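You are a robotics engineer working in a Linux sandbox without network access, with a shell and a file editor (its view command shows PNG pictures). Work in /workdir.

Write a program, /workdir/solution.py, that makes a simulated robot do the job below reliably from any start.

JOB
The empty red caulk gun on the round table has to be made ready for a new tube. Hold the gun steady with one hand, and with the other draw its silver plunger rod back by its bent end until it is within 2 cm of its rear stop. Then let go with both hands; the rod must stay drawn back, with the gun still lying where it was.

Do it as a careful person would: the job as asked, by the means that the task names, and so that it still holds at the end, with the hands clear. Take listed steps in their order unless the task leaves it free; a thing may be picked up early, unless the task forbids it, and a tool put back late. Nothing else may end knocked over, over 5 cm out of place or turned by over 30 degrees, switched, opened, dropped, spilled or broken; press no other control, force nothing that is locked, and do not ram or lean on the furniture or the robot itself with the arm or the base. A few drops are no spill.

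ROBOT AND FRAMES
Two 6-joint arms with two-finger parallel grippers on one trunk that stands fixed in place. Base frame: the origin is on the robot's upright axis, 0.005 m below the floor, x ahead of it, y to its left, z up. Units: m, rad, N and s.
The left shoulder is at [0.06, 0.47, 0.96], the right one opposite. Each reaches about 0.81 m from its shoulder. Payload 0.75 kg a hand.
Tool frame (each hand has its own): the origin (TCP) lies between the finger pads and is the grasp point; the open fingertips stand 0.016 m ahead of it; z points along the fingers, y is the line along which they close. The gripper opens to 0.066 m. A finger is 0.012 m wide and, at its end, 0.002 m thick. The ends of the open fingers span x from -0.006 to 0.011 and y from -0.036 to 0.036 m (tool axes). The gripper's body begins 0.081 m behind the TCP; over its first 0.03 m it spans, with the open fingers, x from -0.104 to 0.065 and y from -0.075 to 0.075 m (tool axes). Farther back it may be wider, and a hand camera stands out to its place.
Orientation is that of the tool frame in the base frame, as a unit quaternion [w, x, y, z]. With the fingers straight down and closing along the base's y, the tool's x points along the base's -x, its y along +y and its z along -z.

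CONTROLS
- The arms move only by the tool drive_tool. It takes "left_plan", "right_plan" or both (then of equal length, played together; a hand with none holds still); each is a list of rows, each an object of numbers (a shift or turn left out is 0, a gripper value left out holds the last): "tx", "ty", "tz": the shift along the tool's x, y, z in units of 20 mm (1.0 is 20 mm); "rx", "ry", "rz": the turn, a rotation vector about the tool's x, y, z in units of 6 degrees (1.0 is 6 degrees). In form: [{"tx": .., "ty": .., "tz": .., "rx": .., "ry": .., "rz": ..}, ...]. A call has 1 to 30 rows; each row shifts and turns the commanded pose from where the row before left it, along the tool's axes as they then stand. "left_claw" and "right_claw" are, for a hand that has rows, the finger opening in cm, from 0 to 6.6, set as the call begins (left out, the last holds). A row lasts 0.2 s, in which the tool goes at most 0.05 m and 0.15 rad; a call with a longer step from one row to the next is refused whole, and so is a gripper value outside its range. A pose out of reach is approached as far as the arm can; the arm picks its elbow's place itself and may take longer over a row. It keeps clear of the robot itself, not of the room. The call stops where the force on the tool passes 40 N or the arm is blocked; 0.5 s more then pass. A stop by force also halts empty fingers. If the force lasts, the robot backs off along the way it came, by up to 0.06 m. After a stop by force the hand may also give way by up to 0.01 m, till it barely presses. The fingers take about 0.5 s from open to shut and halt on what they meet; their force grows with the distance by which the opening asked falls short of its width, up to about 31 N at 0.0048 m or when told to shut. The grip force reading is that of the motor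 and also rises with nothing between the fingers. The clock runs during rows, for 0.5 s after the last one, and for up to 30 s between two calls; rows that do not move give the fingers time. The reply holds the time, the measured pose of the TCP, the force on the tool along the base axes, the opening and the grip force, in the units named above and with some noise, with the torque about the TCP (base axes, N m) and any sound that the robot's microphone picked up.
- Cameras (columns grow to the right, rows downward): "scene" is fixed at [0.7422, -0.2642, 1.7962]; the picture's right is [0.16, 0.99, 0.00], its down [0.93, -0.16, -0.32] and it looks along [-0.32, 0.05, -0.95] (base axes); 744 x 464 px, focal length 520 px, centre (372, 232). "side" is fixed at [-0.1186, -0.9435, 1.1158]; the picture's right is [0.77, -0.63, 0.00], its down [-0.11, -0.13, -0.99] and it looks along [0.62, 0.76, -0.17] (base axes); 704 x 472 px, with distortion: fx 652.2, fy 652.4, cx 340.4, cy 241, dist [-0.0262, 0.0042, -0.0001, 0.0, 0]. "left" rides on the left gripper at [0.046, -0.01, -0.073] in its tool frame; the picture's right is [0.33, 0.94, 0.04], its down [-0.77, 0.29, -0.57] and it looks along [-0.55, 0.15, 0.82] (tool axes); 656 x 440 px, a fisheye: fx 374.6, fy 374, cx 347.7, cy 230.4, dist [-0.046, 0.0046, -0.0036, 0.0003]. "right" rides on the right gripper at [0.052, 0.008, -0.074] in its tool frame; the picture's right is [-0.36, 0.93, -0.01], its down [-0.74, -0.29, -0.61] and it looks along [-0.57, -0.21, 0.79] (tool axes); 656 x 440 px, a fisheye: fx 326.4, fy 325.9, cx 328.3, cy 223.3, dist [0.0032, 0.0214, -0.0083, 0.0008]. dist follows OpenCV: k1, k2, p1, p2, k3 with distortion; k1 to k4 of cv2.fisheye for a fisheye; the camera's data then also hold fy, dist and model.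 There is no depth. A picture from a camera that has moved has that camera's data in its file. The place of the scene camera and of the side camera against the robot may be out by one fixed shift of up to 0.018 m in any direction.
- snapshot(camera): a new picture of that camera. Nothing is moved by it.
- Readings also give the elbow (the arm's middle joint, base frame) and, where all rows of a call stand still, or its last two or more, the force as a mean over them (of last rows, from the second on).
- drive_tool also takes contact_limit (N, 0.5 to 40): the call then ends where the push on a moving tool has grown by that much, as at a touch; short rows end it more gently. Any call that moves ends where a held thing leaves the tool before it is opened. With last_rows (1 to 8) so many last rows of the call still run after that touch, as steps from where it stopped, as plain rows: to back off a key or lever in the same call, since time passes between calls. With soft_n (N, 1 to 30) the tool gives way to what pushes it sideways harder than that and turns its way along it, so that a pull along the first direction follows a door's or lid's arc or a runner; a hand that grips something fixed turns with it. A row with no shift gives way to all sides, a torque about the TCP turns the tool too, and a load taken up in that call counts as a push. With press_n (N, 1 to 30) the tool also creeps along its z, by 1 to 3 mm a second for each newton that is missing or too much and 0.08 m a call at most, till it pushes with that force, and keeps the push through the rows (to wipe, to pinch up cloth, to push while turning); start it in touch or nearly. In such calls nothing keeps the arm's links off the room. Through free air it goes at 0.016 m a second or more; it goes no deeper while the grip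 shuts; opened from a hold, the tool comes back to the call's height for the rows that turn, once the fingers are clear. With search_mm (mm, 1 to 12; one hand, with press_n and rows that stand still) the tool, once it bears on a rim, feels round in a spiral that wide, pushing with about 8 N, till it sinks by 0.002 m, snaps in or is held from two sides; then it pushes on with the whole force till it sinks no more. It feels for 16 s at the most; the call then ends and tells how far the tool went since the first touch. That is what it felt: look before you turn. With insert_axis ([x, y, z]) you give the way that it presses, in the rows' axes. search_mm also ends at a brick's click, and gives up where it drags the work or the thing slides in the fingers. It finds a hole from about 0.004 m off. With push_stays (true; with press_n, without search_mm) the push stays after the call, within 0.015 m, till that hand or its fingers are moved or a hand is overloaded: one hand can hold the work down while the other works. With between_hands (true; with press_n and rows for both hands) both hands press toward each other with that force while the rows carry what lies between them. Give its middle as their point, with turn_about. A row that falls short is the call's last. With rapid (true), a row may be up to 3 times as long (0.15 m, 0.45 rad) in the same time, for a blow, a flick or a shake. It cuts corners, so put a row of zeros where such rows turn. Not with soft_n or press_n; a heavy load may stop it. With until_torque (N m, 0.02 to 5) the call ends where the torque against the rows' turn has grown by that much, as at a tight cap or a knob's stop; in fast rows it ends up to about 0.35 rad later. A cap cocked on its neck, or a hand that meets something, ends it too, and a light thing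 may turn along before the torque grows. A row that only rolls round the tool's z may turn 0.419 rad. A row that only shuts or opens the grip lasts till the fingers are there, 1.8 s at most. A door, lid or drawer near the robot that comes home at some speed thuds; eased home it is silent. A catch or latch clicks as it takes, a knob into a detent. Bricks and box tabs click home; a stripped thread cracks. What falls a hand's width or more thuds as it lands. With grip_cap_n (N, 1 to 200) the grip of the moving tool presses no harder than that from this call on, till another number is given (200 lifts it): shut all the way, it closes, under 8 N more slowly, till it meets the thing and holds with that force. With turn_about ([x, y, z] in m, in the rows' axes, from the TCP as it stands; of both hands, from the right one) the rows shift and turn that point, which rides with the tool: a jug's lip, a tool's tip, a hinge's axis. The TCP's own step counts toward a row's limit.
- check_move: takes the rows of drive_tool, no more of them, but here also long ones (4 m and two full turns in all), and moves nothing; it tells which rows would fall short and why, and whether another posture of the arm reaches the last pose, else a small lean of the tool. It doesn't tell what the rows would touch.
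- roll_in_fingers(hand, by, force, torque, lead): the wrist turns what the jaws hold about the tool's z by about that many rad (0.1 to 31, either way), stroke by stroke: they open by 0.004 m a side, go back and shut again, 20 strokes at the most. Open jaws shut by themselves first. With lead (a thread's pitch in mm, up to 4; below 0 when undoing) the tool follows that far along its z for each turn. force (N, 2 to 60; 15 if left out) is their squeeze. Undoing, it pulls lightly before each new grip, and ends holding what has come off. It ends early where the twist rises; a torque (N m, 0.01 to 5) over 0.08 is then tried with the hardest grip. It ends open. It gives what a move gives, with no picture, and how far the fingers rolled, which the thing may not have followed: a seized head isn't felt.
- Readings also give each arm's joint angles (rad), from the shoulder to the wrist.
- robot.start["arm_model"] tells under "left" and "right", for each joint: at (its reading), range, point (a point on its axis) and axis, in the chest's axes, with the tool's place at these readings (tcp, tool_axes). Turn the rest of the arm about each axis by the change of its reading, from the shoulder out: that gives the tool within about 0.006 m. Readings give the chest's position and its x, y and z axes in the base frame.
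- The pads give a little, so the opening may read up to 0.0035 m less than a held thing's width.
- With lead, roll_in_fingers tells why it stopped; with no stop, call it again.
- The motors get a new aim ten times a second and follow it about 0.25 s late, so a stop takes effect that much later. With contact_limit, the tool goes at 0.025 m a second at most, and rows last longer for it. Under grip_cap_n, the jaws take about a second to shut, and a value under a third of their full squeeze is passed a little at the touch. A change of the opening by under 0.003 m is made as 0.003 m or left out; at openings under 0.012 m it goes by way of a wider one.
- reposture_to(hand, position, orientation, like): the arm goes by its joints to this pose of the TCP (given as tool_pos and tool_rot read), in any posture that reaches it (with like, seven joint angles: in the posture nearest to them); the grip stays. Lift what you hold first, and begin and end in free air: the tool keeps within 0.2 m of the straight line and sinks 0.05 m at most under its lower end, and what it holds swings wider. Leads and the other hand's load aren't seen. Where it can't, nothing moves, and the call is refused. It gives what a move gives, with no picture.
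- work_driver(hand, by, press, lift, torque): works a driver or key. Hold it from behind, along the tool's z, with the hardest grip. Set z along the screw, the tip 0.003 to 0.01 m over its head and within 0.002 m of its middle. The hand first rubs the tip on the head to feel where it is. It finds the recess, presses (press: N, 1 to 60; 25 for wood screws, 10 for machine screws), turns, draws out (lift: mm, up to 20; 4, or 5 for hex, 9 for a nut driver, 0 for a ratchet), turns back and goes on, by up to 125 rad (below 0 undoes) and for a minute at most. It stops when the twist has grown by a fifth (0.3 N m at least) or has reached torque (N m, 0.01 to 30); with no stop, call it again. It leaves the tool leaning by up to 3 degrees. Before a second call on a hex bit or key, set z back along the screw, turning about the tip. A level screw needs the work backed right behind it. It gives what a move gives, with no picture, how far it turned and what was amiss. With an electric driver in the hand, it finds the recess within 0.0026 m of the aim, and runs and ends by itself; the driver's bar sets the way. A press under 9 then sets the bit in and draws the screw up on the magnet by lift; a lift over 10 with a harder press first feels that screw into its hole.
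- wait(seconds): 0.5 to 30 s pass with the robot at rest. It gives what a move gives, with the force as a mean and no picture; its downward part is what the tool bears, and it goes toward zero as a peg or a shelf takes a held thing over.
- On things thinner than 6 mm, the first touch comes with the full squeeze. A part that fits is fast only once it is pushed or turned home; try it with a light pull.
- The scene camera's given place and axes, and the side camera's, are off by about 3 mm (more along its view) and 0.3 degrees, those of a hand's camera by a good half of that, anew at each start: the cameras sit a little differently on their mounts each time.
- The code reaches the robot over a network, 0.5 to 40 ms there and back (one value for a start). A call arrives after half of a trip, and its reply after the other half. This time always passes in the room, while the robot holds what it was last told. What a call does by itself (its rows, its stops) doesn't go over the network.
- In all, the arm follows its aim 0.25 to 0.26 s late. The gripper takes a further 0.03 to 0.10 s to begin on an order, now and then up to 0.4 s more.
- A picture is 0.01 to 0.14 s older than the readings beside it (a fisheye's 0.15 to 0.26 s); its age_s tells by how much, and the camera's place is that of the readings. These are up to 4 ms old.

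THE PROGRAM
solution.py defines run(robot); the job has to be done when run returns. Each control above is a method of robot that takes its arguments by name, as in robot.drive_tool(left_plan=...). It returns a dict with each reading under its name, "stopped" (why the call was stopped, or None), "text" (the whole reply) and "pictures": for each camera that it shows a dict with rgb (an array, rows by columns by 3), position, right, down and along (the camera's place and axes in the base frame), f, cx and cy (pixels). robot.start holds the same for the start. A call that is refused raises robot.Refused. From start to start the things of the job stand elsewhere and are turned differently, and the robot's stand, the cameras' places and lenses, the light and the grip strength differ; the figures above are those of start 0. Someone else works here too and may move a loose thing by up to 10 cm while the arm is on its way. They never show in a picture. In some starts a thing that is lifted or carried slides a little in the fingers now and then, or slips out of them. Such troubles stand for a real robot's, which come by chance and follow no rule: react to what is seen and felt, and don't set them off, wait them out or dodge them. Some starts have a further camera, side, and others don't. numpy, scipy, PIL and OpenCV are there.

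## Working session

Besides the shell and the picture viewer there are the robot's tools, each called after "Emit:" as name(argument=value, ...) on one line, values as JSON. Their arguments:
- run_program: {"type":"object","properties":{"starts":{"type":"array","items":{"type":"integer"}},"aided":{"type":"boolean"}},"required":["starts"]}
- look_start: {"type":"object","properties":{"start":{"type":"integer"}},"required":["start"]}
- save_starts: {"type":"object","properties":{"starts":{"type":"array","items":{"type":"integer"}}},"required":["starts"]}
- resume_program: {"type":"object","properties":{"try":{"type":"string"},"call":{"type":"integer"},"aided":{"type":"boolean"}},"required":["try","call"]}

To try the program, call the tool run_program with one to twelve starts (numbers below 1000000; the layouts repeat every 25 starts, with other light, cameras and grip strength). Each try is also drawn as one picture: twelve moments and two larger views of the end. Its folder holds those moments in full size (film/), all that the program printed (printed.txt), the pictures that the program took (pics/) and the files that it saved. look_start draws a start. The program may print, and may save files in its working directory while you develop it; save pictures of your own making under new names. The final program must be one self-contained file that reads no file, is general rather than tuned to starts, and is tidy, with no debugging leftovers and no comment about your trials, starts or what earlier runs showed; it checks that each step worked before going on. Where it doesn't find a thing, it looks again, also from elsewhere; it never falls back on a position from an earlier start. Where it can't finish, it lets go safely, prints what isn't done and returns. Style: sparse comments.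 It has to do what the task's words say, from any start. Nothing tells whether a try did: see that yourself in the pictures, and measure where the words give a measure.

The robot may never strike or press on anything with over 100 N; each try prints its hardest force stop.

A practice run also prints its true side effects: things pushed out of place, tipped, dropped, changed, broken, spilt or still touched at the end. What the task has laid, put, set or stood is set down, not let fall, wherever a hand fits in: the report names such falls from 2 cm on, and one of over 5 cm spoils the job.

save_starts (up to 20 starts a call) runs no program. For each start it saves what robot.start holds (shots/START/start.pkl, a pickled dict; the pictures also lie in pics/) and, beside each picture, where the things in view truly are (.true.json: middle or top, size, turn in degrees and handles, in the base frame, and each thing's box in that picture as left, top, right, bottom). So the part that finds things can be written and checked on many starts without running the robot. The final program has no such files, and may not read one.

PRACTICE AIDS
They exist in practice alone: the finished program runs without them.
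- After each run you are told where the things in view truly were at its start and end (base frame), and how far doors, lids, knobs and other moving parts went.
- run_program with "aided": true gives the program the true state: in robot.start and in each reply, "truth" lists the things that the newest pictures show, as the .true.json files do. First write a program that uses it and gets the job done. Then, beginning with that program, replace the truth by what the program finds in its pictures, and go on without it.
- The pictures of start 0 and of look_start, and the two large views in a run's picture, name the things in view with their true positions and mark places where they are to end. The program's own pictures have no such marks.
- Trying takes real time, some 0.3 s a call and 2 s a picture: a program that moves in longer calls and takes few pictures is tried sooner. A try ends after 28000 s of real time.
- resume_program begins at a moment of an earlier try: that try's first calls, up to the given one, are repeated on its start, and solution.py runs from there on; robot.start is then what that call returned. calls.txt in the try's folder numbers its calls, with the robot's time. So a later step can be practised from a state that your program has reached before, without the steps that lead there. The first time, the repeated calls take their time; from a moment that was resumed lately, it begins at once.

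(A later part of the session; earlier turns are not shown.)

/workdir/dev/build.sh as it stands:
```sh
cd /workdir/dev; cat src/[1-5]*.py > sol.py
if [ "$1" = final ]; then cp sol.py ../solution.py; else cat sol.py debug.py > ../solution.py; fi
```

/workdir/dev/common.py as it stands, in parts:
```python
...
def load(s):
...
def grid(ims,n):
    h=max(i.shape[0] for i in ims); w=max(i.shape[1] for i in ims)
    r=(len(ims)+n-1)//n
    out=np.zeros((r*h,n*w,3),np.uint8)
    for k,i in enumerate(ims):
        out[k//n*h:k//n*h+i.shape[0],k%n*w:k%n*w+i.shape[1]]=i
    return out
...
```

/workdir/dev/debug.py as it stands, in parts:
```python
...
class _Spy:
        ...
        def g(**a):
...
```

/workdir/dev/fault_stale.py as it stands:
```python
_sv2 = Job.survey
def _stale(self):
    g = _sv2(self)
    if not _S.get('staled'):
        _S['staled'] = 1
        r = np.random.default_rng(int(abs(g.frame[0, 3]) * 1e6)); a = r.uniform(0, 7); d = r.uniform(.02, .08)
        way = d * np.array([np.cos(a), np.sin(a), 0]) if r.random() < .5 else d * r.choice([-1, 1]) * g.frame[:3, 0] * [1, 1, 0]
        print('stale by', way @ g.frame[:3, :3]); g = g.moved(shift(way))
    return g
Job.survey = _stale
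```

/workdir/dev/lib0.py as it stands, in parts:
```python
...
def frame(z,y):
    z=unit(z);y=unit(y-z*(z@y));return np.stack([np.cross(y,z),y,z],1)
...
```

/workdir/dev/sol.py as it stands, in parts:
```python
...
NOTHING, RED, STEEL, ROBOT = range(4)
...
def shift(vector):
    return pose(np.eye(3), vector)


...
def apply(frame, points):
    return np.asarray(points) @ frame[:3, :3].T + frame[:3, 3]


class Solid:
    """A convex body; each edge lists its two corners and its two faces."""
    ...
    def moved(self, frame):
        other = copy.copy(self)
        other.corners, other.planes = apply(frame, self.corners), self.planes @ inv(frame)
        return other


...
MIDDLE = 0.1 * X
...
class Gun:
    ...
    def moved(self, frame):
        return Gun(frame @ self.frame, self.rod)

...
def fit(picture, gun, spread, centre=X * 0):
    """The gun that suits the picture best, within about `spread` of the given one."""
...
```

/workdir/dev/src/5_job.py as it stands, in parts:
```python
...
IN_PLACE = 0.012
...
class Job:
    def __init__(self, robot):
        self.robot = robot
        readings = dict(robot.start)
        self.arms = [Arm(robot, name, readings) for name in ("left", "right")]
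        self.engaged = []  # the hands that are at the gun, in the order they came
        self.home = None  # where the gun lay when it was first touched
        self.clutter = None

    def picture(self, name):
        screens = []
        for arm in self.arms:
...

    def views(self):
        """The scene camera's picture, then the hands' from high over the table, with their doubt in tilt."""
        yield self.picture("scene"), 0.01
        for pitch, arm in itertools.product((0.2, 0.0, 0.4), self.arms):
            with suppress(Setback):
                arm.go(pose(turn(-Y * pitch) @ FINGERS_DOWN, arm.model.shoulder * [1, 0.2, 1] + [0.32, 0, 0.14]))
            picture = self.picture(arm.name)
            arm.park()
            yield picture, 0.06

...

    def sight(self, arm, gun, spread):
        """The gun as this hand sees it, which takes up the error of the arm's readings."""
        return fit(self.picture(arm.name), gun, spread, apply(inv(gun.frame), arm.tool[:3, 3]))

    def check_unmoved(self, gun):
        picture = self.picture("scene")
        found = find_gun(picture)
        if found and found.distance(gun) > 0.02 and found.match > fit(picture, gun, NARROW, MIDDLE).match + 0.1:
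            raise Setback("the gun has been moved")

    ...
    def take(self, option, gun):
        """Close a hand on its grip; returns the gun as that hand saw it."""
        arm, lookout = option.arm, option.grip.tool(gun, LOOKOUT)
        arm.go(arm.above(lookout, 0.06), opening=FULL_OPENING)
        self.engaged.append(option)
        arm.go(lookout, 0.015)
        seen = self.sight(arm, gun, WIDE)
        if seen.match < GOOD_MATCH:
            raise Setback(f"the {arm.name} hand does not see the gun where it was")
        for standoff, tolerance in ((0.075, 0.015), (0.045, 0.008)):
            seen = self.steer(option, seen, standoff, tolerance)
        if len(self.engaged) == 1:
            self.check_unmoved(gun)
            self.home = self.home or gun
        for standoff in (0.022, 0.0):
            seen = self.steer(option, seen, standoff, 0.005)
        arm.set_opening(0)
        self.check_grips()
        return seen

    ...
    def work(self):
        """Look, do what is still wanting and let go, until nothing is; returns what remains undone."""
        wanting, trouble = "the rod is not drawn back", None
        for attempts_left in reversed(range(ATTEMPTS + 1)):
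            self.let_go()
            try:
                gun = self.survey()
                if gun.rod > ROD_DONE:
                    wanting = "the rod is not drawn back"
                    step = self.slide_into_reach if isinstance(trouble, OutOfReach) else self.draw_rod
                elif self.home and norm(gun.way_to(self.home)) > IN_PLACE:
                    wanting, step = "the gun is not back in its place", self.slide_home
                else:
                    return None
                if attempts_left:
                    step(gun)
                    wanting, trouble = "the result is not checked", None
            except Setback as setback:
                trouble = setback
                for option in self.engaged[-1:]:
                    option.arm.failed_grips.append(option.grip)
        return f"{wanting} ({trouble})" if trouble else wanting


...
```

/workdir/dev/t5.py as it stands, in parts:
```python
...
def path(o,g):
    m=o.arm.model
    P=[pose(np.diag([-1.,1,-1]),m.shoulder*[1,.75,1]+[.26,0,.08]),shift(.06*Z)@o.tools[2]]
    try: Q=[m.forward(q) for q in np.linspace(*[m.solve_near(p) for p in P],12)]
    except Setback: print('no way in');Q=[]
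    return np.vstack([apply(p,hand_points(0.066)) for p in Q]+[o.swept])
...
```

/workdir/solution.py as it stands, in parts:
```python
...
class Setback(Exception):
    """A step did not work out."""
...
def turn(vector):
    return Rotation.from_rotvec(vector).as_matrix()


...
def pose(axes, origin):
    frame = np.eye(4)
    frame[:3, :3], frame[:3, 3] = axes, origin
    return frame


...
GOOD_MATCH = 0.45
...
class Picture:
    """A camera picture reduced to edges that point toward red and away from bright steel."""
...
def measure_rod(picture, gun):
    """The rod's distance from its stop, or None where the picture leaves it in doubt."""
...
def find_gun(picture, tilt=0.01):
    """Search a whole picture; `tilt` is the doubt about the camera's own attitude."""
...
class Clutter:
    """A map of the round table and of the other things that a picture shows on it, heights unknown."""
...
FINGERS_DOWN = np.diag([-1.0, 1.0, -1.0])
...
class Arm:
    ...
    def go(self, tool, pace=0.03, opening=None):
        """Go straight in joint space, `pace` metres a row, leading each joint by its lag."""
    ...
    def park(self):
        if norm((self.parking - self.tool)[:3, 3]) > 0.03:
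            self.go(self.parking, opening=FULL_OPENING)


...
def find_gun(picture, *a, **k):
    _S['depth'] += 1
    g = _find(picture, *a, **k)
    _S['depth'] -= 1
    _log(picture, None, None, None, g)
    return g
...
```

Emit:
run_program(starts=[1,10], aided=true)

```text
start 1: the program ran to its end; ended at 93 s after 51 calls; force stops 0; side effects: none; picture: runs/015_start1/film.png
truly, at the start (base frame, m): red caulk gun middle [0.526, -0.086, 0.759], turned -35.0 degrees; red caulk gun rod middle [0.507, -0.021, 0.759], slid to 0.12 (shut 0.0, open 0.16); red caulk gun trigger middle [0.447, -0.064, 0.759], turned to -0.0 degrees (shut 0.0, open 24.0); rag bundle middle [0.666, 0.168, 0.813]; trash bag roll middle [0.682, 0.07, 0.808], turned -90.0 degrees; rag box middle [0.677, 0.12, 0.795], turned -90.0 degrees
truly, at the end (base frame, m): red caulk gun middle [0.523, -0.083, 0.759], turned -35.0 degrees; red caulk gun rod middle [0.412, 0.047, 0.759], slid to 0.0068 (shut 0.0, open 0.16); tape measure middle [0.6, -0.347, 0.747], turned -50.0 degrees; red caulk gun trigger middle [0.445, -0.061, 0.759], turned to -0.0 degrees (shut 0.0, open 24.0); lid middle [0.744, -0.347, 0.953], turned -12.0 degrees
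truly, parts that move: red caulk gun rod slides from 0 (shut) to 160 (open) mm: 120 at the start, 6.8 to 120.9 on the way, 6.8 at the end; red caulk gun trigger turns from 0 (shut) to 24 (open) degrees: -0 at the start, -0 to -0 on the way, -0 at the end
survey rod 0.118 m 0.84 
plan 4.4 right handle gap 0.019 risk 0.0 0.1
survey rod 0.008 m 0.75 off 0.009

start 10: the program ran to its end; ended at 149 s after 59 calls; force stops 0; side effects: none; picture: runs/015_start10/film.png
truly, at the start (base frame, m): red caulk gun middle [0.565, -0.091, 0.758], turned 39.0 degrees; red caulk gun rod middle [0.498, -0.092, 0.758], slid to 0.12 (shut 0.0, open 0.16); red caulk gun trigger middle [0.523, -0.161, 0.758], turned to -0.0 degrees (shut 0.0, open 24.0); tape measure middle [0.658, -0.265, 0.746], turned -41.0 degrees; trash bag roll middle [0.671, 0.159, 0.808], turned -81.0 degrees; rag bundle middle [0.639, 0.254, 0.811]; lid middle [0.8, -0.242, 0.944], turned -3.0 degrees; rag box middle [0.659, 0.208, 0.794], turned -81.0 degrees; motor oil bottle middle [0.8, -0.242, 0.84], turned -3.0 degrees; service leaflet middle [0.787, -0.264, 0.728], its own corners [[0.705, -0.174, 0.728], [0.674, -0.31, 0.728], [0.869, -0.355, 0.728], [0.9, -0.219, 0.728]], 100% lying open
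truly, at the end (base frame, m): red caulk gun middle [0.565, -0.091, 0.758], turned 39.0 degrees; red caulk gun rod middle [0.498, -0.092, 0.758], slid to 0.12 (shut 0.0, open 0.16); red caulk gun trigger middle [0.523, -0.161, 0.758], turned to -0.0 degrees (shut 0.0, open 24.0); rag bundle middle [0.639, 0.254, 0.811]
truly, parts that move: red caulk gun rod slides from 0 (shut) to 160 (open) mm: 120 at the start, 120 to 120 on the way, 120 at the end; red caulk gun trigger turns from 0 (shut) to 24 (open) degrees: -0 at the start, -0 to -0 on the way, -0 at the end
survey rod 0.126 m 0.58 
plan 8.4 right handle gap 0.019 risk 0.0 0.9
SETBACK the right hand does not see the gun where it was
survey rod 0.124 m 0.59 
plan 8.9 right handle gap 0.025 risk 0.0 1.0
SETBACK the right hand does not see the gun where it was
survey rod 0.126 m 0.58 
plan 11.4 right rear disc gap 0.016 risk 0.1 0.9
SETBACK the right hand does not see the gun where it was
survey rod 0.126 m 0.58 
plan 12.2 right handle gap 0.030 risk 0.0 0.9
SETBACK the right hand does not see the gun where it was
survey rod 0.126 m 0.58 
plan 12.1 right rear disc gap 0.015 risk 0.0 0.8
SETBACK the right hand does not see the gun where it was
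survey rod 0.126 m 0.58 
plan 12.5 right rear disc gap 0.016 risk 0.1 0.9
SETBACK the right hand does not see the gun where it was
survey rod 0.126 m 0.58 
plan 13.5 right rear disc gap 0.016 risk 0.0 1.0
SETBACK the right hand does not see the gun where it was
survey rod 0.126 m 0.58 
Not done: the rod is not drawn back (the right hand does not see the gun where it was)
```

```bash
cd /workdir/runs/015_start10 && grep -v "^   miss" log.txt | head -16 | cut -c1-150; grep fit ../015_start1/log.txt | sed -n '1,3p;$p'; python -c "
import cv2,numpy as np,glob
f=sorted(glob.glob('fit*.jpg'))[:2]+sorted(glob.glob('../015_start1/fit*.jpg'))[1:2]+sorted(glob.glob('../015_start1/clu*.jpg'))[:1];print(f)
a=[cv2.imread(x) for x in f]
import sys;sys.path.insert(0,'/workdir/dev')
from common import grid
cv2.imwrite('/workdir/dev/v.png',grid(a,2))"
```

```text
1 l 13 [0.3189, 0.3537, 1.0412] F [10 -6  5] [-1  1 -1] w 0.066 0.066 
2 r 7 [0.3186, -0.3544, 1.0402] F [12  6  3] [10 -6  5] w 0.066 0.066 
   TRUE [0.565, -0.091, 0.758] yaw 39.0 tilt 0 rod 0.12
3  fit m 0.58 rod 0.1269 [0.4369 0.0594 0.7459] [  7.5   0.  -23.1] len 1055
survey rod 0.126 m 0.58 
plan 8.4 right handle gap 0.019 risk 0.0 0.9
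4 r 12 [0.3416, -0.075, 0.9061] F [ -8 -11   2] [11 -6  5] w 0.066 0.066 
5 r 6 [0.3444, -0.0487, 0.8541] F [ -6 -10   4] [11 -6  5] w 0.066 0.066 
6  fit m 0.07 rod 0.1265 [0.4096 0.0654 0.7185] [  4.9   1.1 -21.6] len 1451
SETBACK the right hand does not see the gun where it was
7 r 5 [0.3444, -0.0486, 0.854] F [ -6 -10   4] [12 -7  5] w 0.066 0.066 
8 r 8 [0.3441, -0.0496, 0.8941] F [  0   1 -11] [12 -7  6] w 0.066 0.066 
9 r 5 [0.3372, -0.0782, 1.0048] F [ 0  2 -9] [12 -5  5] w 0.066 0.066 
10 r 12 [0.3237, -0.3517, 1.0443] F [11  6  2] [11 -6  5] w 0.066 0.066 
11  fit m 0.59 rod 0.1240 [0.4371 0.0532 0.7647] [  7.6   0.  -23.1] len 1078
survey rod 0.124 m 0.59 
6  fit m 0.84 rod 0.1181 [0.4689 0.0032 0.7763] [  2.7   0.1 -36.2] len 449
9  fit m 0.83 rod 0.1197 [0.4703 0.0038 0.757 ] [ -0.2   0.3 -37.7] len 1157
11  fit m 0.81 rod 0.1197 [0.4699 0.0037 0.7575] [ -0.1  -0.  -37.8] len 1117
51  fit m 0.75 rod 0.0784 [0.4782 0.0007 0.7653] [  2.1  -0.2 -39.4] len 1110
['fit003.jpg', 'fit006.jpg', '../015_start1/fit006.jpg', '../015_start1/clutter006.jpg']
```

View /workdir/dev/v.png

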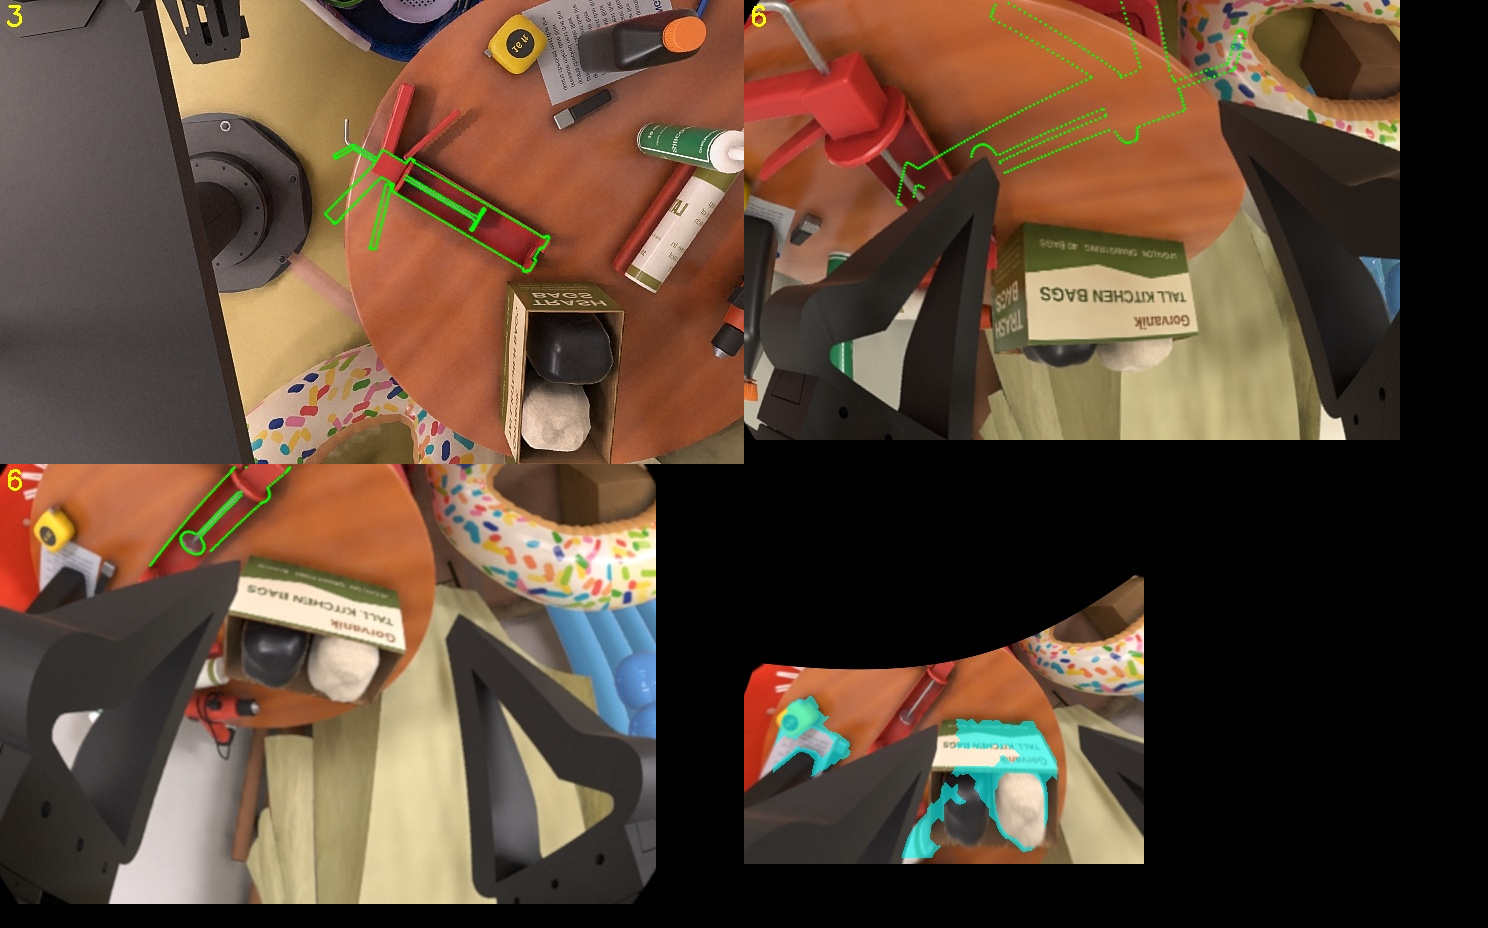

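```bash
cd /workdir/dev && python - <<'E'
def sub(f,a,b):
    s=open(f).read(); assert s.count(a)==1,(f,a); open(f,'w').write(s.replace(a,b))
f='src/5_job.py'
s=open(f).read()
a=s.index('    def views(self):'); b=s.index('    def sight(self')
s=s[:a]+'''    def view(self, viewpoint):
        """A picture of the table by the scene camera (None), or by a hand held high at some pitch."""
        if viewpoint is None:
            return self.picture("scene")
        pitch, arm = viewpoint
        with suppress(Setback):
            arm.go(pose(turn(-Y * pitch) @ FINGERS_DOWN, arm.model.shoulder * [1, 0.15, 1] + [0.28, 0, 0.14]))
        picture = self.picture(arm.name)
        arm.park()
        return picture

    def survey(self):
        """Find the gun and measure its rod, from as many viewpoints as it takes."""
        viewpoints = list(itertools.product((0.05, 0.3, -0.1), self.arms))
        viewpoints.insert(0 if self.not_there < 2 else len(viewpoints), None)
        gun = None
        for viewpoint in viewpoints:
            picture = self.view(viewpoint)
            found = find_gun(picture, 0.06 if viewpoint else 0.01)
            if found and not gun:
                gun, self.clutter = found, Clutter(picture, found)
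                self.rough |= viewpoint is not None
            rod = found and measure_rod(picture, found)
            if rod is not None:
                return replace(gun, rod=rod)
        raise Setback("the rod could not be measured" if gun else "the gun was not found")

'''+s[b:]
open(f,'w').write(s)
sub(f,'''        self.clutter = None
''','''        self.clutter = None
        self.not_there = 0  # times in a row that a hand did not see the gun at its surveyed place
        self.rough = False  # whether a place had to be taken from a hand's far view
''')
sub(f,'''        if seen.match < GOOD_MATCH:
            raise Setback(f"the {arm.name} hand does not see the gun where it was")
''','''        self.not_there = 0 if seen.match > GOOD_MATCH else self.not_there + 1
        if self.not_there:
            raise Setback(f"the {arm.name} hand does not see the gun where it was")
''')
sub(f,'''        if len(self.engaged) == 1:
            self.check_unmoved(gun)
            self.home = self.home or gun
''','''        if len(self.engaged) == 1 and not self.rough:
            self.check_unmoved(gun)
        self.home = self.home or gun
''')
sub(f,'> IN_PLACE:','> IN_PLACE * (3 if self.rough else 1):')
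E
cat > fault_blind.py <<'E'
_pic = Job.picture
def _blind(self, name):
    p = _pic(self, name)
    if name == 'scene':
        p = Picture({**p.camera, 'rgb': np.ascontiguousarray(p.camera['rgb'][::-1])}, p.screens)
    return p
Job.picture = _blind
E
sh build.sh; cat fault_blind.py >> ../solution.py
```

```text
(no output)
```

Emit:
run_program(starts=[10,5], aided=true)

```text
start 10: the program ran to its end; ended at 156 s after 79 calls; force stops 0; side effects: none; picture: runs/016_start10/film.png
truly, at the start (base frame, m): red caulk gun middle [0.565, -0.091, 0.758], turned 39.0 degrees; red caulk gun rod middle [0.498, -0.092, 0.758], slid to 0.12 (shut 0.0, open 0.16); red caulk gun trigger middle [0.523, -0.161, 0.758], turned to -0.0 degrees (shut 0.0, open 24.0); tape measure middle [0.658, -0.265, 0.746], turned -41.0 degrees; trash bag roll middle [0.671, 0.159, 0.808], turned -81.0 degrees; rag bundle middle [0.639, 0.254, 0.811]; lid middle [0.8, -0.242, 0.944], turned -3.0 degrees; rag box middle [0.659, 0.208, 0.794], turned -81.0 degrees; motor oil bottle middle [0.8, -0.242, 0.84], turned -3.0 degrees; service leaflet middle [0.787, -0.264, 0.728], its own corners [[0.705, -0.174, 0.728], [0.674, -0.31, 0.728], [0.869, -0.355, 0.728], [0.9, -0.219, 0.728]], 100% lying open
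truly, at the end (base frame, m): red caulk gun middle [0.564, -0.093, 0.758], turned 39.0 degrees; red caulk gun rod middle [0.41, -0.166, 0.758], slid to 0.0069 (shut 0.0, open 0.16); red caulk gun trigger middle [0.522, -0.163, 0.758], turned to -0.0 degrees (shut 0.0, open 24.0); rag bundle middle [0.639, 0.254, 0.811]
truly, parts that move: red caulk gun rod slides from 0 (shut) to 160 (open) mm: 120 at the start, 3.1 to 120.3 on the way, 6.9 at the end; red caulk gun trigger turns from 0 (shut) to 24 (open) degrees: -0 at the start, -0 to -0 on the way, -0 at the end
survey rod 0.126 m 0.58 
plan 8.4 right handle gap 0.019 risk 0.0 0.9
SETBACK the right hand does not see the gun where it was
survey rod 0.126 m 0.59 
plan 9.3 right handle gap 0.019 risk 0.0 0.9
SETBACK the right hand does not see the gun where it was
survey rod 0.120 m 0.85 
plan 4.1 left rear disc gap 0.039 risk 0.0 0.0
survey rod 0.010 m 0.49 off 0.088
SETBACK the left hand does not see the gun where it was
survey rod 0.010 m 0.50 off 0.088
SETBACK the right hand does not see the gun where it was
survey rod 0.008 m 0.77 off 0.004

start 5: the program ran to its end; ended at 120 s after 64 calls; force stops 0; side effects: none; picture: runs/016_start5/film.png
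truly, at the start (base frame, m): red caulk gun middle [0.554, -0.094, 0.756], turned -57.0 degrees; red caulk gun rod middle [0.56, -0.027, 0.756], slid to 0.12 (shut 0.0, open 0.16); red caulk gun trigger middle [0.489, -0.044, 0.756], turned to -0.0 degrees (shut 0.0, open 24.0); rag bundle middle [0.727, 0.114, 0.809]; tape measure middle [0.645, -0.399, 0.743], turned -52.0 degrees; rag box middle [0.736, 0.065, 0.79], turned -92.0 degrees; lid middle [0.789, -0.404, 0.955], turned -14.0 degrees; trash bag roll middle [0.739, 0.016, 0.803], turned -92.0 degrees; chuck key middle [0.751, -0.316, 0.734], turned 148.0 degrees; motor oil bottle middle [0.789, -0.404, 0.844], turned -14.0 degrees
truly, at the end (base frame, m): red caulk gun middle [0.553, -0.093, 0.756], turned -57.0 degrees; red caulk gun rod middle [0.494, 0.075, 0.756], slid to 0.0 (shut 0.0, open 0.16); tape measure middle [0.645, -0.399, 0.743], turned -52.0 degrees
truly, parts that move: red caulk gun rod slides from 0 (shut) to 160 (open) mm: 120 at the start, 0 to 120 on the way, 0 at the end; red caulk gun trigger turns from 0 (shut) to 24 (open) degrees: -0 at the start, -0 to -0 on the way, -0 at the end
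survey rod 0.126 m 0.50 
plan 4.3 right front plate gap 0.171 risk 0.5 0.0
SETBACK the right hand does not see the gun where it was
survey rod 0.126 m 0.52 
plan 4.5 right front plate gap 0.171 risk 0.6 0.0
SETBACK the right hand does not see the gun where it was
survey rod 0.120 m 0.86 
plan 3.2 right handle gap 0.029 risk 0.0 0.3
survey rod 0.004 m 0.77 off 0.010
```

```bash
cd /workdir/dev && sh build.sh; cat fault_stale.py >> ../solution.py
```

```text
(no output)
```

Emit:
run_program(starts=[0,2,5,10,21,15], aided=true)

```text
start 0: the program ran to its end; ended at 102 s after 61 calls; force stops 0; side effects: none; picture: runs/017_start0/film.png
truly, at the start (base frame, m): red caulk gun middle [0.59, -0.004, 0.764], turned -39.0 degrees; red caulk gun rod middle [0.575, 0.061, 0.764], slid to 0.12 (shut 0.0, open 0.16); rag bundle middle [0.687, 0.258, 0.818]; rag box middle [0.706, 0.213, 0.801], turned -81.0 degrees; trash bag roll middle [0.719, 0.163, 0.815], turned -81.0 degrees; red caulk gun trigger middle [0.513, 0.023, 0.764], turned to -0.0 degrees (shut 0.0, open 24.0)
truly, at the end (base frame, m): red caulk gun middle [0.607, -0.024, 0.764], turned -39.0 degrees; red caulk gun rod middle [0.5, 0.116, 0.764], slid to 0.0018 (shut 0.0, open 0.16); rag bundle middle [0.687, 0.258, 0.818]
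truly, parts that move: red caulk gun rod slides from 0 (shut) to 160 (open) mm: 120 at the start, 1.8 to 120 on the way, 1.8 at the end; red caulk gun trigger turns from 0 (shut) to 24 (open) degrees: -0 at the start, -0 to -0 on the way, -0 at the end
survey rod 0.120 m 0.80 
stale by [ 0.0322 -0.004  -0.0001]
plan 2.6 right handle gap 0.031 risk 0.0 0.1
survey rod 0.002 m 0.71 off 0.038
survey rod 0.002 m 0.72 off 0.005

start 2: the program ran to its end; ended at 186 s after 100 calls; force stops 0; side effects: none; picture: runs/017_start2/film.png
truly, at the start (base frame, m): red caulk gun middle [0.592, -0.026, 0.763], turned -40.0 degrees; red caulk gun rod middle [0.578, 0.04, 0.763], slid to 0.12 (shut 0.0, open 0.16); red caulk gun trigger middle [0.515, 0.002, 0.763], turned to -0.0 degrees (shut 0.0, open 24.0); rag bundle middle [0.685, 0.24, 0.816]
truly, at the end (base frame, m): red caulk gun middle [0.58, -0.031, 0.763], turned -40.0 degrees; red caulk gun rod middle [0.478, 0.107, 0.763], slid to 0.0067 (shut 0.0, open 0.16); rag bundle middle [0.685, 0.24, 0.816]
truly, parts that move: red caulk gun rod slides from 0 (shut) to 160 (open) mm: 120 at the start, 6.7 to 120.6 on the way, 6.7 at the end; red caulk gun trigger turns from 0 (shut) to 24 (open) degrees: -0 at the start, -0 to -0 on the way, -0 at the end
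survey rod 0.120 m 0.83 
stale by [-0.05    0.0371 -0.0008]
plan 3.8 right handle gap 0.030 risk 0.0 0.2
SETBACK the gun has been moved
survey rod 0.120 m 0.83 
plan 5.9 right handle gap 0.018 risk 0.0 0.3
survey rod 0.006 m 0.85 off 0.014
survey rod 0.014 m 0.76 off 0.036
SETBACK the gun has been moved
survey rod 0.014 m 0.76 off 0.036
SETBACK the gun has been moved
survey rod 0.006 m 0.75 off 0.003

start 5: the program ran to its end; ended at 96 s after 55 calls; force stops 0; side effects: none; picture: runs/017_start5/film.png
truly, at the start (base frame, m): red caulk gun middle [0.554, -0.094, 0.756], turned -57.0 degrees; red caulk gun rod middle [0.56, -0.027, 0.756], slid to 0.12 (shut 0.0, open 0.16); red caulk gun trigger middle [0.489, -0.044, 0.756], turned to -0.0 degrees (shut 0.0, open 24.0); rag bundle middle [0.727, 0.114, 0.809]; tape measure middle [0.645, -0.399, 0.743], turned -52.0 degrees; rag box middle [0.736, 0.065, 0.79], turned -92.0 degrees; lid middle [0.789, -0.404, 0.955], turned -14.0 degrees; trash bag roll middle [0.739, 0.016, 0.803], turned -92.0 degrees; chuck key middle [0.751, -0.316, 0.734], turned 148.0 degrees; motor oil bottle middle [0.789, -0.404, 0.844], turned -14.0 degrees
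truly, at the end (base frame, m): red caulk gun middle [0.554, -0.092, 0.756], turned -57.0 degrees; red caulk gun rod middle [0.495, 0.074, 0.756], slid to 0.002 (shut 0.0, open 0.16); tape measure middle [0.645, -0.399, 0.743], turned -52.0 degrees
truly, parts that move: red caulk gun rod slides from 0 (shut) to 160 (open) mm: 120 at the start, 2 to 120 on the way, 2 at the end; red caulk gun trigger turns from 0 (shut) to 24 (open) degrees: -0 at the start, -0 to -0 on the way, -0 at the end
survey rod 0.120 m 0.86 
stale by [ 0.0332 -0.0191  0.0011]
plan 3.4 right handle gap 0.029 risk 0.0 0.2
SETBACK the gun has been moved
survey rod 0.120 m 0.86 
plan 3.5 right handle gap 0.030 risk 0.0 0.1
survey rod 0.002 m 0.74 off 0.002

start 10: the program ran to its end; ended at 157 s after 87 calls; force stops 0; side effects: none; picture: runs/017_start10/film.png
truly, at the start (base frame, m): red caulk gun middle [0.565, -0.091, 0.758], turned 39.0 degrees; red caulk gun rod middle [0.498, -0.092, 0.758], slid to 0.12 (shut 0.0, open 0.16); red caulk gun trigger middle [0.523, -0.161, 0.758], turned to -0.0 degrees (shut 0.0, open 24.0); tape measure middle [0.658, -0.265, 0.746], turned -41.0 degrees; trash bag roll middle [0.671, 0.159, 0.808], turned -81.0 degrees; rag bundle middle [0.639, 0.254, 0.811]; lid middle [0.8, -0.242, 0.944], turned -3.0 degrees; rag box middle [0.659, 0.208, 0.794], turned -81.0 degrees; motor oil bottle middle [0.8, -0.242, 0.84], turned -3.0 degrees; service leaflet middle [0.787, -0.264, 0.728], its own corners [[0.705, -0.174, 0.728], [0.674, -0.31, 0.728], [0.869, -0.355, 0.728], [0.9, -0.219, 0.728]], 100% lying open
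truly, at the end (base frame, m): red caulk gun middle [0.571, -0.092, 0.758], turned 39.0 degrees; red caulk gun rod middle [0.417, -0.162, 0.758], slid to 0.009 (shut 0.0, open 0.16); red caulk gun trigger middle [0.528, -0.162, 0.758], turned to -0.0 degrees (shut 0.0, open 24.0); rag bundle middle [0.639, 0.254, 0.811]
truly, parts that move: red caulk gun rod slides from 0 (shut) to 160 (open) mm: 120 at the start, 4.2 to 120 on the way, 9 at the end; red caulk gun trigger turns from 0 (shut) to 24 (open) degrees: -0 at the start, -0 to -0 on the way, -0 at the end
survey rod 0.120 m 0.83 
stale by [ 0.0205 -0.0493  0.001 ]
plan inf
SETBACK the two hands cannot both reach the gun
survey rod 0.120 m 0.83 
plan 4.8 left rear disc gap 0.035 risk 0.0 0.0
plan 4.6 left rear disc gap 0.031 risk 0.0 0.0
plan 4.2 left rear disc gap 0.035 risk 0.0 0.0
plan 5.2 left rear disc gap 0.038 risk 0.0 0.0
survey rod 0.120 m 0.85 off 0.015
plan 4.7 left rear disc gap 0.035 risk 0.0 0.0
survey rod 0.010 m 0.81 off 0.016
survey rod 0.010 m 0.81 off 0.006

start 21: the program ran to its end; ended at 110 s after 57 calls; force stops 0; side effects: none; picture: runs/017_start21/film.png
truly, at the start (base frame, m): red caulk gun middle [0.58, -0.021, 0.761], turned 72.0 degrees; red caulk gun rod middle [0.524, -0.058, 0.761], slid to 0.12 (shut 0.0, open 0.16); red caulk gun trigger middle [0.582, -0.103, 0.761], turned to -0.0 degrees (shut 0.0, open 24.0); trash bag roll middle [0.685, 0.235, 0.801], turned -78.0 degrees
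truly, at the end (base frame, m): red caulk gun middle [0.577, -0.025, 0.761], turned 72.0 degrees; red caulk gun rod middle [0.484, -0.172, 0.761], slid to 0.0039 (shut 0.0, open 0.16); rag bundle middle [0.655, 0.323, 0.814]; rag box middle [0.672, 0.277, 0.789], turned -78.0 degrees
truly, parts that move: red caulk gun rod slides from 0 (shut) to 160 (open) mm: 120 at the start, 3.9 to 120 on the way, 3.9 at the end; red caulk gun trigger turns from 0 (shut) to 24 (open) degrees: -0 at the start, -0 to -0 on the way, -0 at the end
survey rod 0.118 m 0.74 
stale by [-0.0425  0.0229  0.0005]
plan 0.7 left front plate gap 0.179 risk 0.0 0.0
SETBACK the gun has been moved
survey rod 0.118 m 0.74 
plan 1.3 left front plate gap 0.179 risk 0.0 0.0
survey rod 0.002 m 0.78 off 0.004

start 15: the program ran to its end; ended at 95 s after 55 calls; force stops 0; side effects: none; picture: runs/017_start15/film.png
truly, at the start (base frame, m): red caulk gun middle [0.573, -0.019, 0.757], turned -34.0 degrees; red caulk gun rod middle [0.552, 0.045, 0.757], slid to 0.12 (shut 0.0, open 0.16); red caulk gun trigger middle [0.494, 0.002, 0.757], turned to -0.0 degrees (shut 0.0, open 24.0); rag bundle middle [0.698, 0.228, 0.81]; rag box middle [0.712, 0.181, 0.786], turned -82.0 degrees; trash bag roll middle [0.723, 0.137, 0.799], turned -82.0 degrees
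truly, at the end (base frame, m): red caulk gun middle [0.573, -0.017, 0.757], turned -34.0 degrees; red caulk gun rod middle [0.456, 0.113, 0.757], slid to 0.0025 (shut 0.0, open 0.16)
truly, parts that move: red caulk gun rod slides from 0 (shut) to 160 (open) mm: 120 at the start, 2.5 to 120 on the way, 2.5 at the end; red caulk gun trigger turns from 0 (shut) to 24 (open) degrees: -0 at the start, -0 to -0 on the way, -0 at the end
survey rod 0.120 m 0.86 
stale by [-0.039 -0.    -0.   ]
plan 2.0 right handle gap 0.029 risk 0.0 0.0
SETBACK the gun has been moved
survey rod 0.120 m 0.86 
plan 3.0 right handle gap 0.030 risk 0.0 0.0
survey rod 0.002 m 0.85 off 0.002
```

```bash
cd /workdir/runs/017_start2 && grep -B1 "^survey\|^SETB" log.txt | grep fit | cut -c1-150; grep TRUE log.txt; sed -n '/plan 5.9/,/^survey/p' log.txt | grep -v "miss\|fit" | sed -n '6,26p' | cut -c1-110; python -c "
import cv2,numpy as np,glob,re
L=open('log.txt').read().split('\n')
n=[int(L[i-1].split()[0]) for i,l in enumerate(L) if l.startswith('survey')]
a=[cv2.imread('fit%03d.jpg'%x) for x in n[2:4]]
import sys;sys.path.insert(0,'/workdir/dev')
from common import grid
cv2.imwrite('/workdir/dev/v.png',grid(a,2))"
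```

```text
3  fit m 0.83 rod 0.1202 [0.5482 0.0644 0.7771] [  1.    0.1 -39. ] len 670
11  fit m 0.13 rod 0.1200 [0.5331 0.1199 0.7766] [  1.    0.  -38.6] len 614
16  fit m 0.83 rod 0.1202 [0.5482 0.0643 0.7771] [  1.1   0.1 -39. ] len 670
55  fit m 0.85 rod 0.0062 [0.5598 0.0698 0.7532] [  3.   -0.1 -38.4] len 680
74  fit m 0.76 rod 0.0160 [0.5141 0.0533 0.8234] [  0.8  -0.  -38.8] len 710
82  fit m 0.74 rod 0.0140 [0.5151 0.0519 0.8236] [  0.6   0.  -38.9] len 419
87  fit m 0.76 rod 0.0159 [0.5141 0.0533 0.8234] [  0.8  -0.  -38.8] len 710
95  fit m 0.75 rod 0.0140 [0.515  0.0522 0.8234] [  0.6   0.  -38.9] len 399
100  fit m 0.75 rod 0.0779 [0.5493 0.062  0.7519] [  3.4  -0.1 -39. ] len 692
   TRUE [0.592, -0.026, 0.763] yaw -40.0 tilt 0 rod 0.12
   TRUE [0.591, -0.026, 0.763] yaw -40.0 tilt 0 rod 0.12
   TRUE [0.592, -0.026, 0.763] yaw -40.0 tilt 0 rod 0.12
   TRUE [0.592, -0.023, 0.763] yaw -39.0 tilt 0 rod 0.0067
   TRUE [0.58, -0.031, 0.763] yaw -40.0 tilt 0 rod 0.0067
25 r 5 [0.4489, 0.0276, 0.7938] F [-13 -21   3] [11 -6  5] w 0.048 0.066 
27 r 4 [0.453, 0.0297, 0.7737] F [-14 -19   6] [11 -6  6] w 0.048 0.066 
29 r 5 [0.4539, 0.0305, 0.774] F [-15 -21   5] [11 -6  5] w 0.0196 0.066 
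   TRUE [0.591, -0.026, 0.763] yaw -40.0 tilt 0 rod 0.12
31 l 10 [0.4306, 0.1881, 0.945] F [-8  5  2] [-15 -20   4] w 0.066 0.0196 
32 l 6 [0.4485, 0.1649, 0.8866] F [-8  6  5] [-14 -20   6] w 0.066 0.0196 
   TRUE [0.592, -0.026, 0.763] yaw -40.0 tilt 0 rod 0.12
34 l 9 [0.4518, 0.1506, 0.8268] F [3 0 6] [-16 -20   5] w 0.066 0.0196 
36 l 5 [0.4597, 0.1335, 0.8069] F [-9  9  6] [-15 -20   4] w 0.066 0.0196 
38 l 5 [0.461, 0.1265, 0.7832] F [-8  7  7] [-15 -20   4] w 0.032 0.0196 
40 l 4 [0.4653, 0.1152, 0.767] F [-12   9   5] [-15 -19   5] w 0.032 0.0196 
42 l 5 [0.4653, 0.1144, 0.7669] F [-3  4  4] [-13 -20   5] w 0.0048 0.0196 
43 l 8 [0.4408, 0.1347, 0.7661] F [ 12 -10  -7] [-14 -19   5] w 0.0048 0.0196 
44 l 7 [0.4191, 0.1532, 0.7663] F [ 12  -9 -10] [-14 -19   4] w 0.0048 0.0196 
45 l 8 [0.3964, 0.1714, 0.7656] F [ 12  -8 -10] [-13 -18   5] w 0.0048 0.0196 
46 l 8 [0.3712, 0.1901, 0.7656] F [ 11  -7 -12] [-14 -19   5] w 0.0048 0.0196 
47 l 5 [0.372, 0.1897, 0.7661] F [ 2 -1  1] [-12 -17   4] w 0.0228 0.0196 
48 l 8 [0.3631, 0.2071, 0.8032] F [ 10  -8 -11] [-12 -17   3] w 0.0228 0.0196 
49 l 6 [0.3568, 0.2361, 0.918] F [ 3 -3 -9] [-13 -17   5] w 0.0228 0.0196 
50 l 9 [0.3199, 0.3531, 1.0406] F [ 2 -2 -8] [-13 -17   4] w 0.066 0.0196 
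51 r 5 [0.4533, 0.0313, 0.7737] F [-3 -6  0] [ 1 -2 -8] w 0.0356 0.066 
```

View /workdir/dev/v.png

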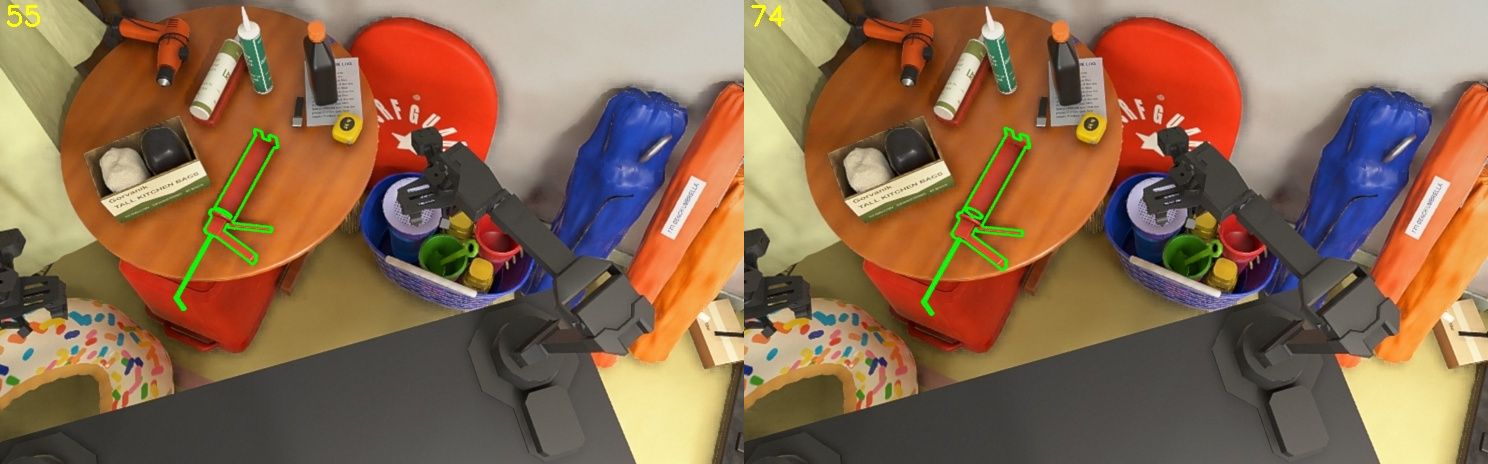

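```bash
cd /workdir/dev && cat > t15.py <<'E'
from t5 import *
np.set_printoptions(precision=3)
for f in ['017_start2/fit003','017_start2/fit055','017_start2/fit074','017_start2/fit100','014_start123/fit044']:
    D=pickle.load(open(f'../runs/{f}.pkl','rb'))
    p=Picture(D['camera'],[Solid(c,ROBOT) for c in D['screens']]);g=Gun(*D['out'])
    g.rod=measure_rod(p,g)
    print(f)
    for mk in (0*X,MIDDLE):
      for sz in (0.012,0.002):
        out=[]
        for h in np.arange(.70,.83,.02):
            m=apply(g.frame,mk);q=g.moved(shift((m-p.eye)*(h-m[2])/(m-p.eye)[2]))
            r=fit(p,q,[0.004,0.004,sz,0.08,0.01,0.02,0.015],MIDDLE)
            out.append(f'{r.frame[2,3]:.3f}:{r.match:.2f},{r.rod*1e3:.0f},{np.degrees(np.arcsin(r.frame[2,1])):.0f}')
        print('  ',*out)
E
python t15.py
```

```text
017_start2/fit003
   0.702:0.71,116,3 0.725:0.76,117,3 0.745:0.82,119,3 0.761:0.84,120,2 0.778:0.84,120,1 0.797:0.79,120,0 0.819:0.74,121,1
   0.700:0.71,116,3 0.720:0.74,116,3 0.740:0.81,119,3 0.760:0.84,120,2 0.780:0.83,120,1 0.800:0.78,120,1 0.820:0.74,121,1
   0.698:0.70,115,4 0.722:0.77,116,4 0.743:0.81,119,3 0.761:0.84,120,2 0.778:0.84,120,1 0.798:0.79,120,0 0.821:0.73,122,0
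   0.700:0.70,115,4 0.720:0.76,116,4 0.740:0.81,119,3 0.760:0.84,120,2 0.780:0.83,120,1 0.800:0.78,120,0 0.820:0.74,122,0
017_start2/fit055
   0.702:0.76,-2,4 0.725:0.81,0,5 0.744:0.84,4,4 0.761:0.86,7,3 0.778:0.85,9,2 0.797:0.81,10,2 0.818:0.77,12,2
   0.700:0.75,-2,4 0.720:0.80,-0,4 0.740:0.83,3,4 0.760:0.86,7,3 0.780:0.84,9,2 0.800:0.81,10,2 0.820:0.77,12,2
   0.699:0.75,-3,5 0.722:0.81,-0,5 0.743:0.84,4,4 0.761:0.86,7,3 0.779:0.85,9,2 0.800:0.81,10,2 0.822:0.77,13,1
   0.700:0.75,-3,5 0.720:0.80,-1,5 0.740:0.83,3,4 0.760:0.86,7,3 0.780:0.85,9,2 0.800:0.81,10,2 0.820:0.77,13,1
017_start2/fit074
   0.702:0.75,-1,3 0.725:0.78,1,4 0.745:0.82,5,3 0.762:0.85,7,2 0.778:0.84,9,1 0.797:0.81,10,1 0.819:0.77,14,1
   0.700:0.70,12,3 0.720:0.76,1,3 0.740:0.82,4,3 0.760:0.85,7,2 0.780:0.84,9,1 0.800:0.80,11,1 0.820:0.77,14,1
   0.694:0.74,-3,5 0.718:0.77,-1,5 0.739:0.82,3,4 0.758:0.85,7,3 0.776:0.85,9,2 0.796:0.81,10,1 0.819:0.77,13,1
   0.699:0.70,9,5 0.720:0.78,-1,5 0.740:0.82,3,4 0.760:0.85,7,3 0.780:0.84,9,2 0.800:0.80,10,2 0.820:0.77,14,1
017_start2/fit100
   0.702:0.76,-3,5 0.725:0.80,-0,5 0.744:0.83,3,4 0.761:0.85,7,3 0.778:0.85,8,2 0.797:0.81,10,2 0.819:0.77,12,3
   0.700:0.75,-3,4 0.720:0.79,-0,5 0.740:0.82,2,4 0.760:0.85,7,3 0.780:0.84,8,3 0.800:0.80,10,3 0.820:0.77,13,3
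   0.699:0.75,-3,5 0.723:0.80,-1,6 0.743:0.83,3,5 0.761:0.85,7,3 0.779:0.85,9,2 0.800:0.81,10,2 0.823:0.77,14,2
   0.700:0.75,-3,5 0.720:0.79,-1,5 0.740:0.83,2,5 0.760:0.85,7,3 0.780:0.84,9,2 0.800:0.81,10,2 0.820:0.77,13,2
014_start123/fit044
   0.709:0.65,3,3 0.732:0.68,2,3 0.754:0.75,1,3 0.761:0.75,2,4 0.776:0.72,3,5 0.806:0.70,9,5 0.824:0.70,13,4
   0.700:0.64,4,3 0.721:0.66,3,3 0.741:0.70,1,3 0.760:0.76,1,4 0.780:0.71,4,5 0.800:0.70,8,5 0.820:0.70,12,4
   0.724:0.61,19,1 0.751:0.74,-0,1 0.757:0.75,1,2 0.765:0.74,1,4 0.794:0.69,7,4 0.811:0.70,10,4 0.827:0.69,13,4
   0.700:0.46,-10,3 0.721:0.62,-6,3 0.741:0.69,-1,2 0.760:0.75,1,3 0.780:0.70,4,4 0.800:0.69,8,4 0.820:0.70,12,4
```

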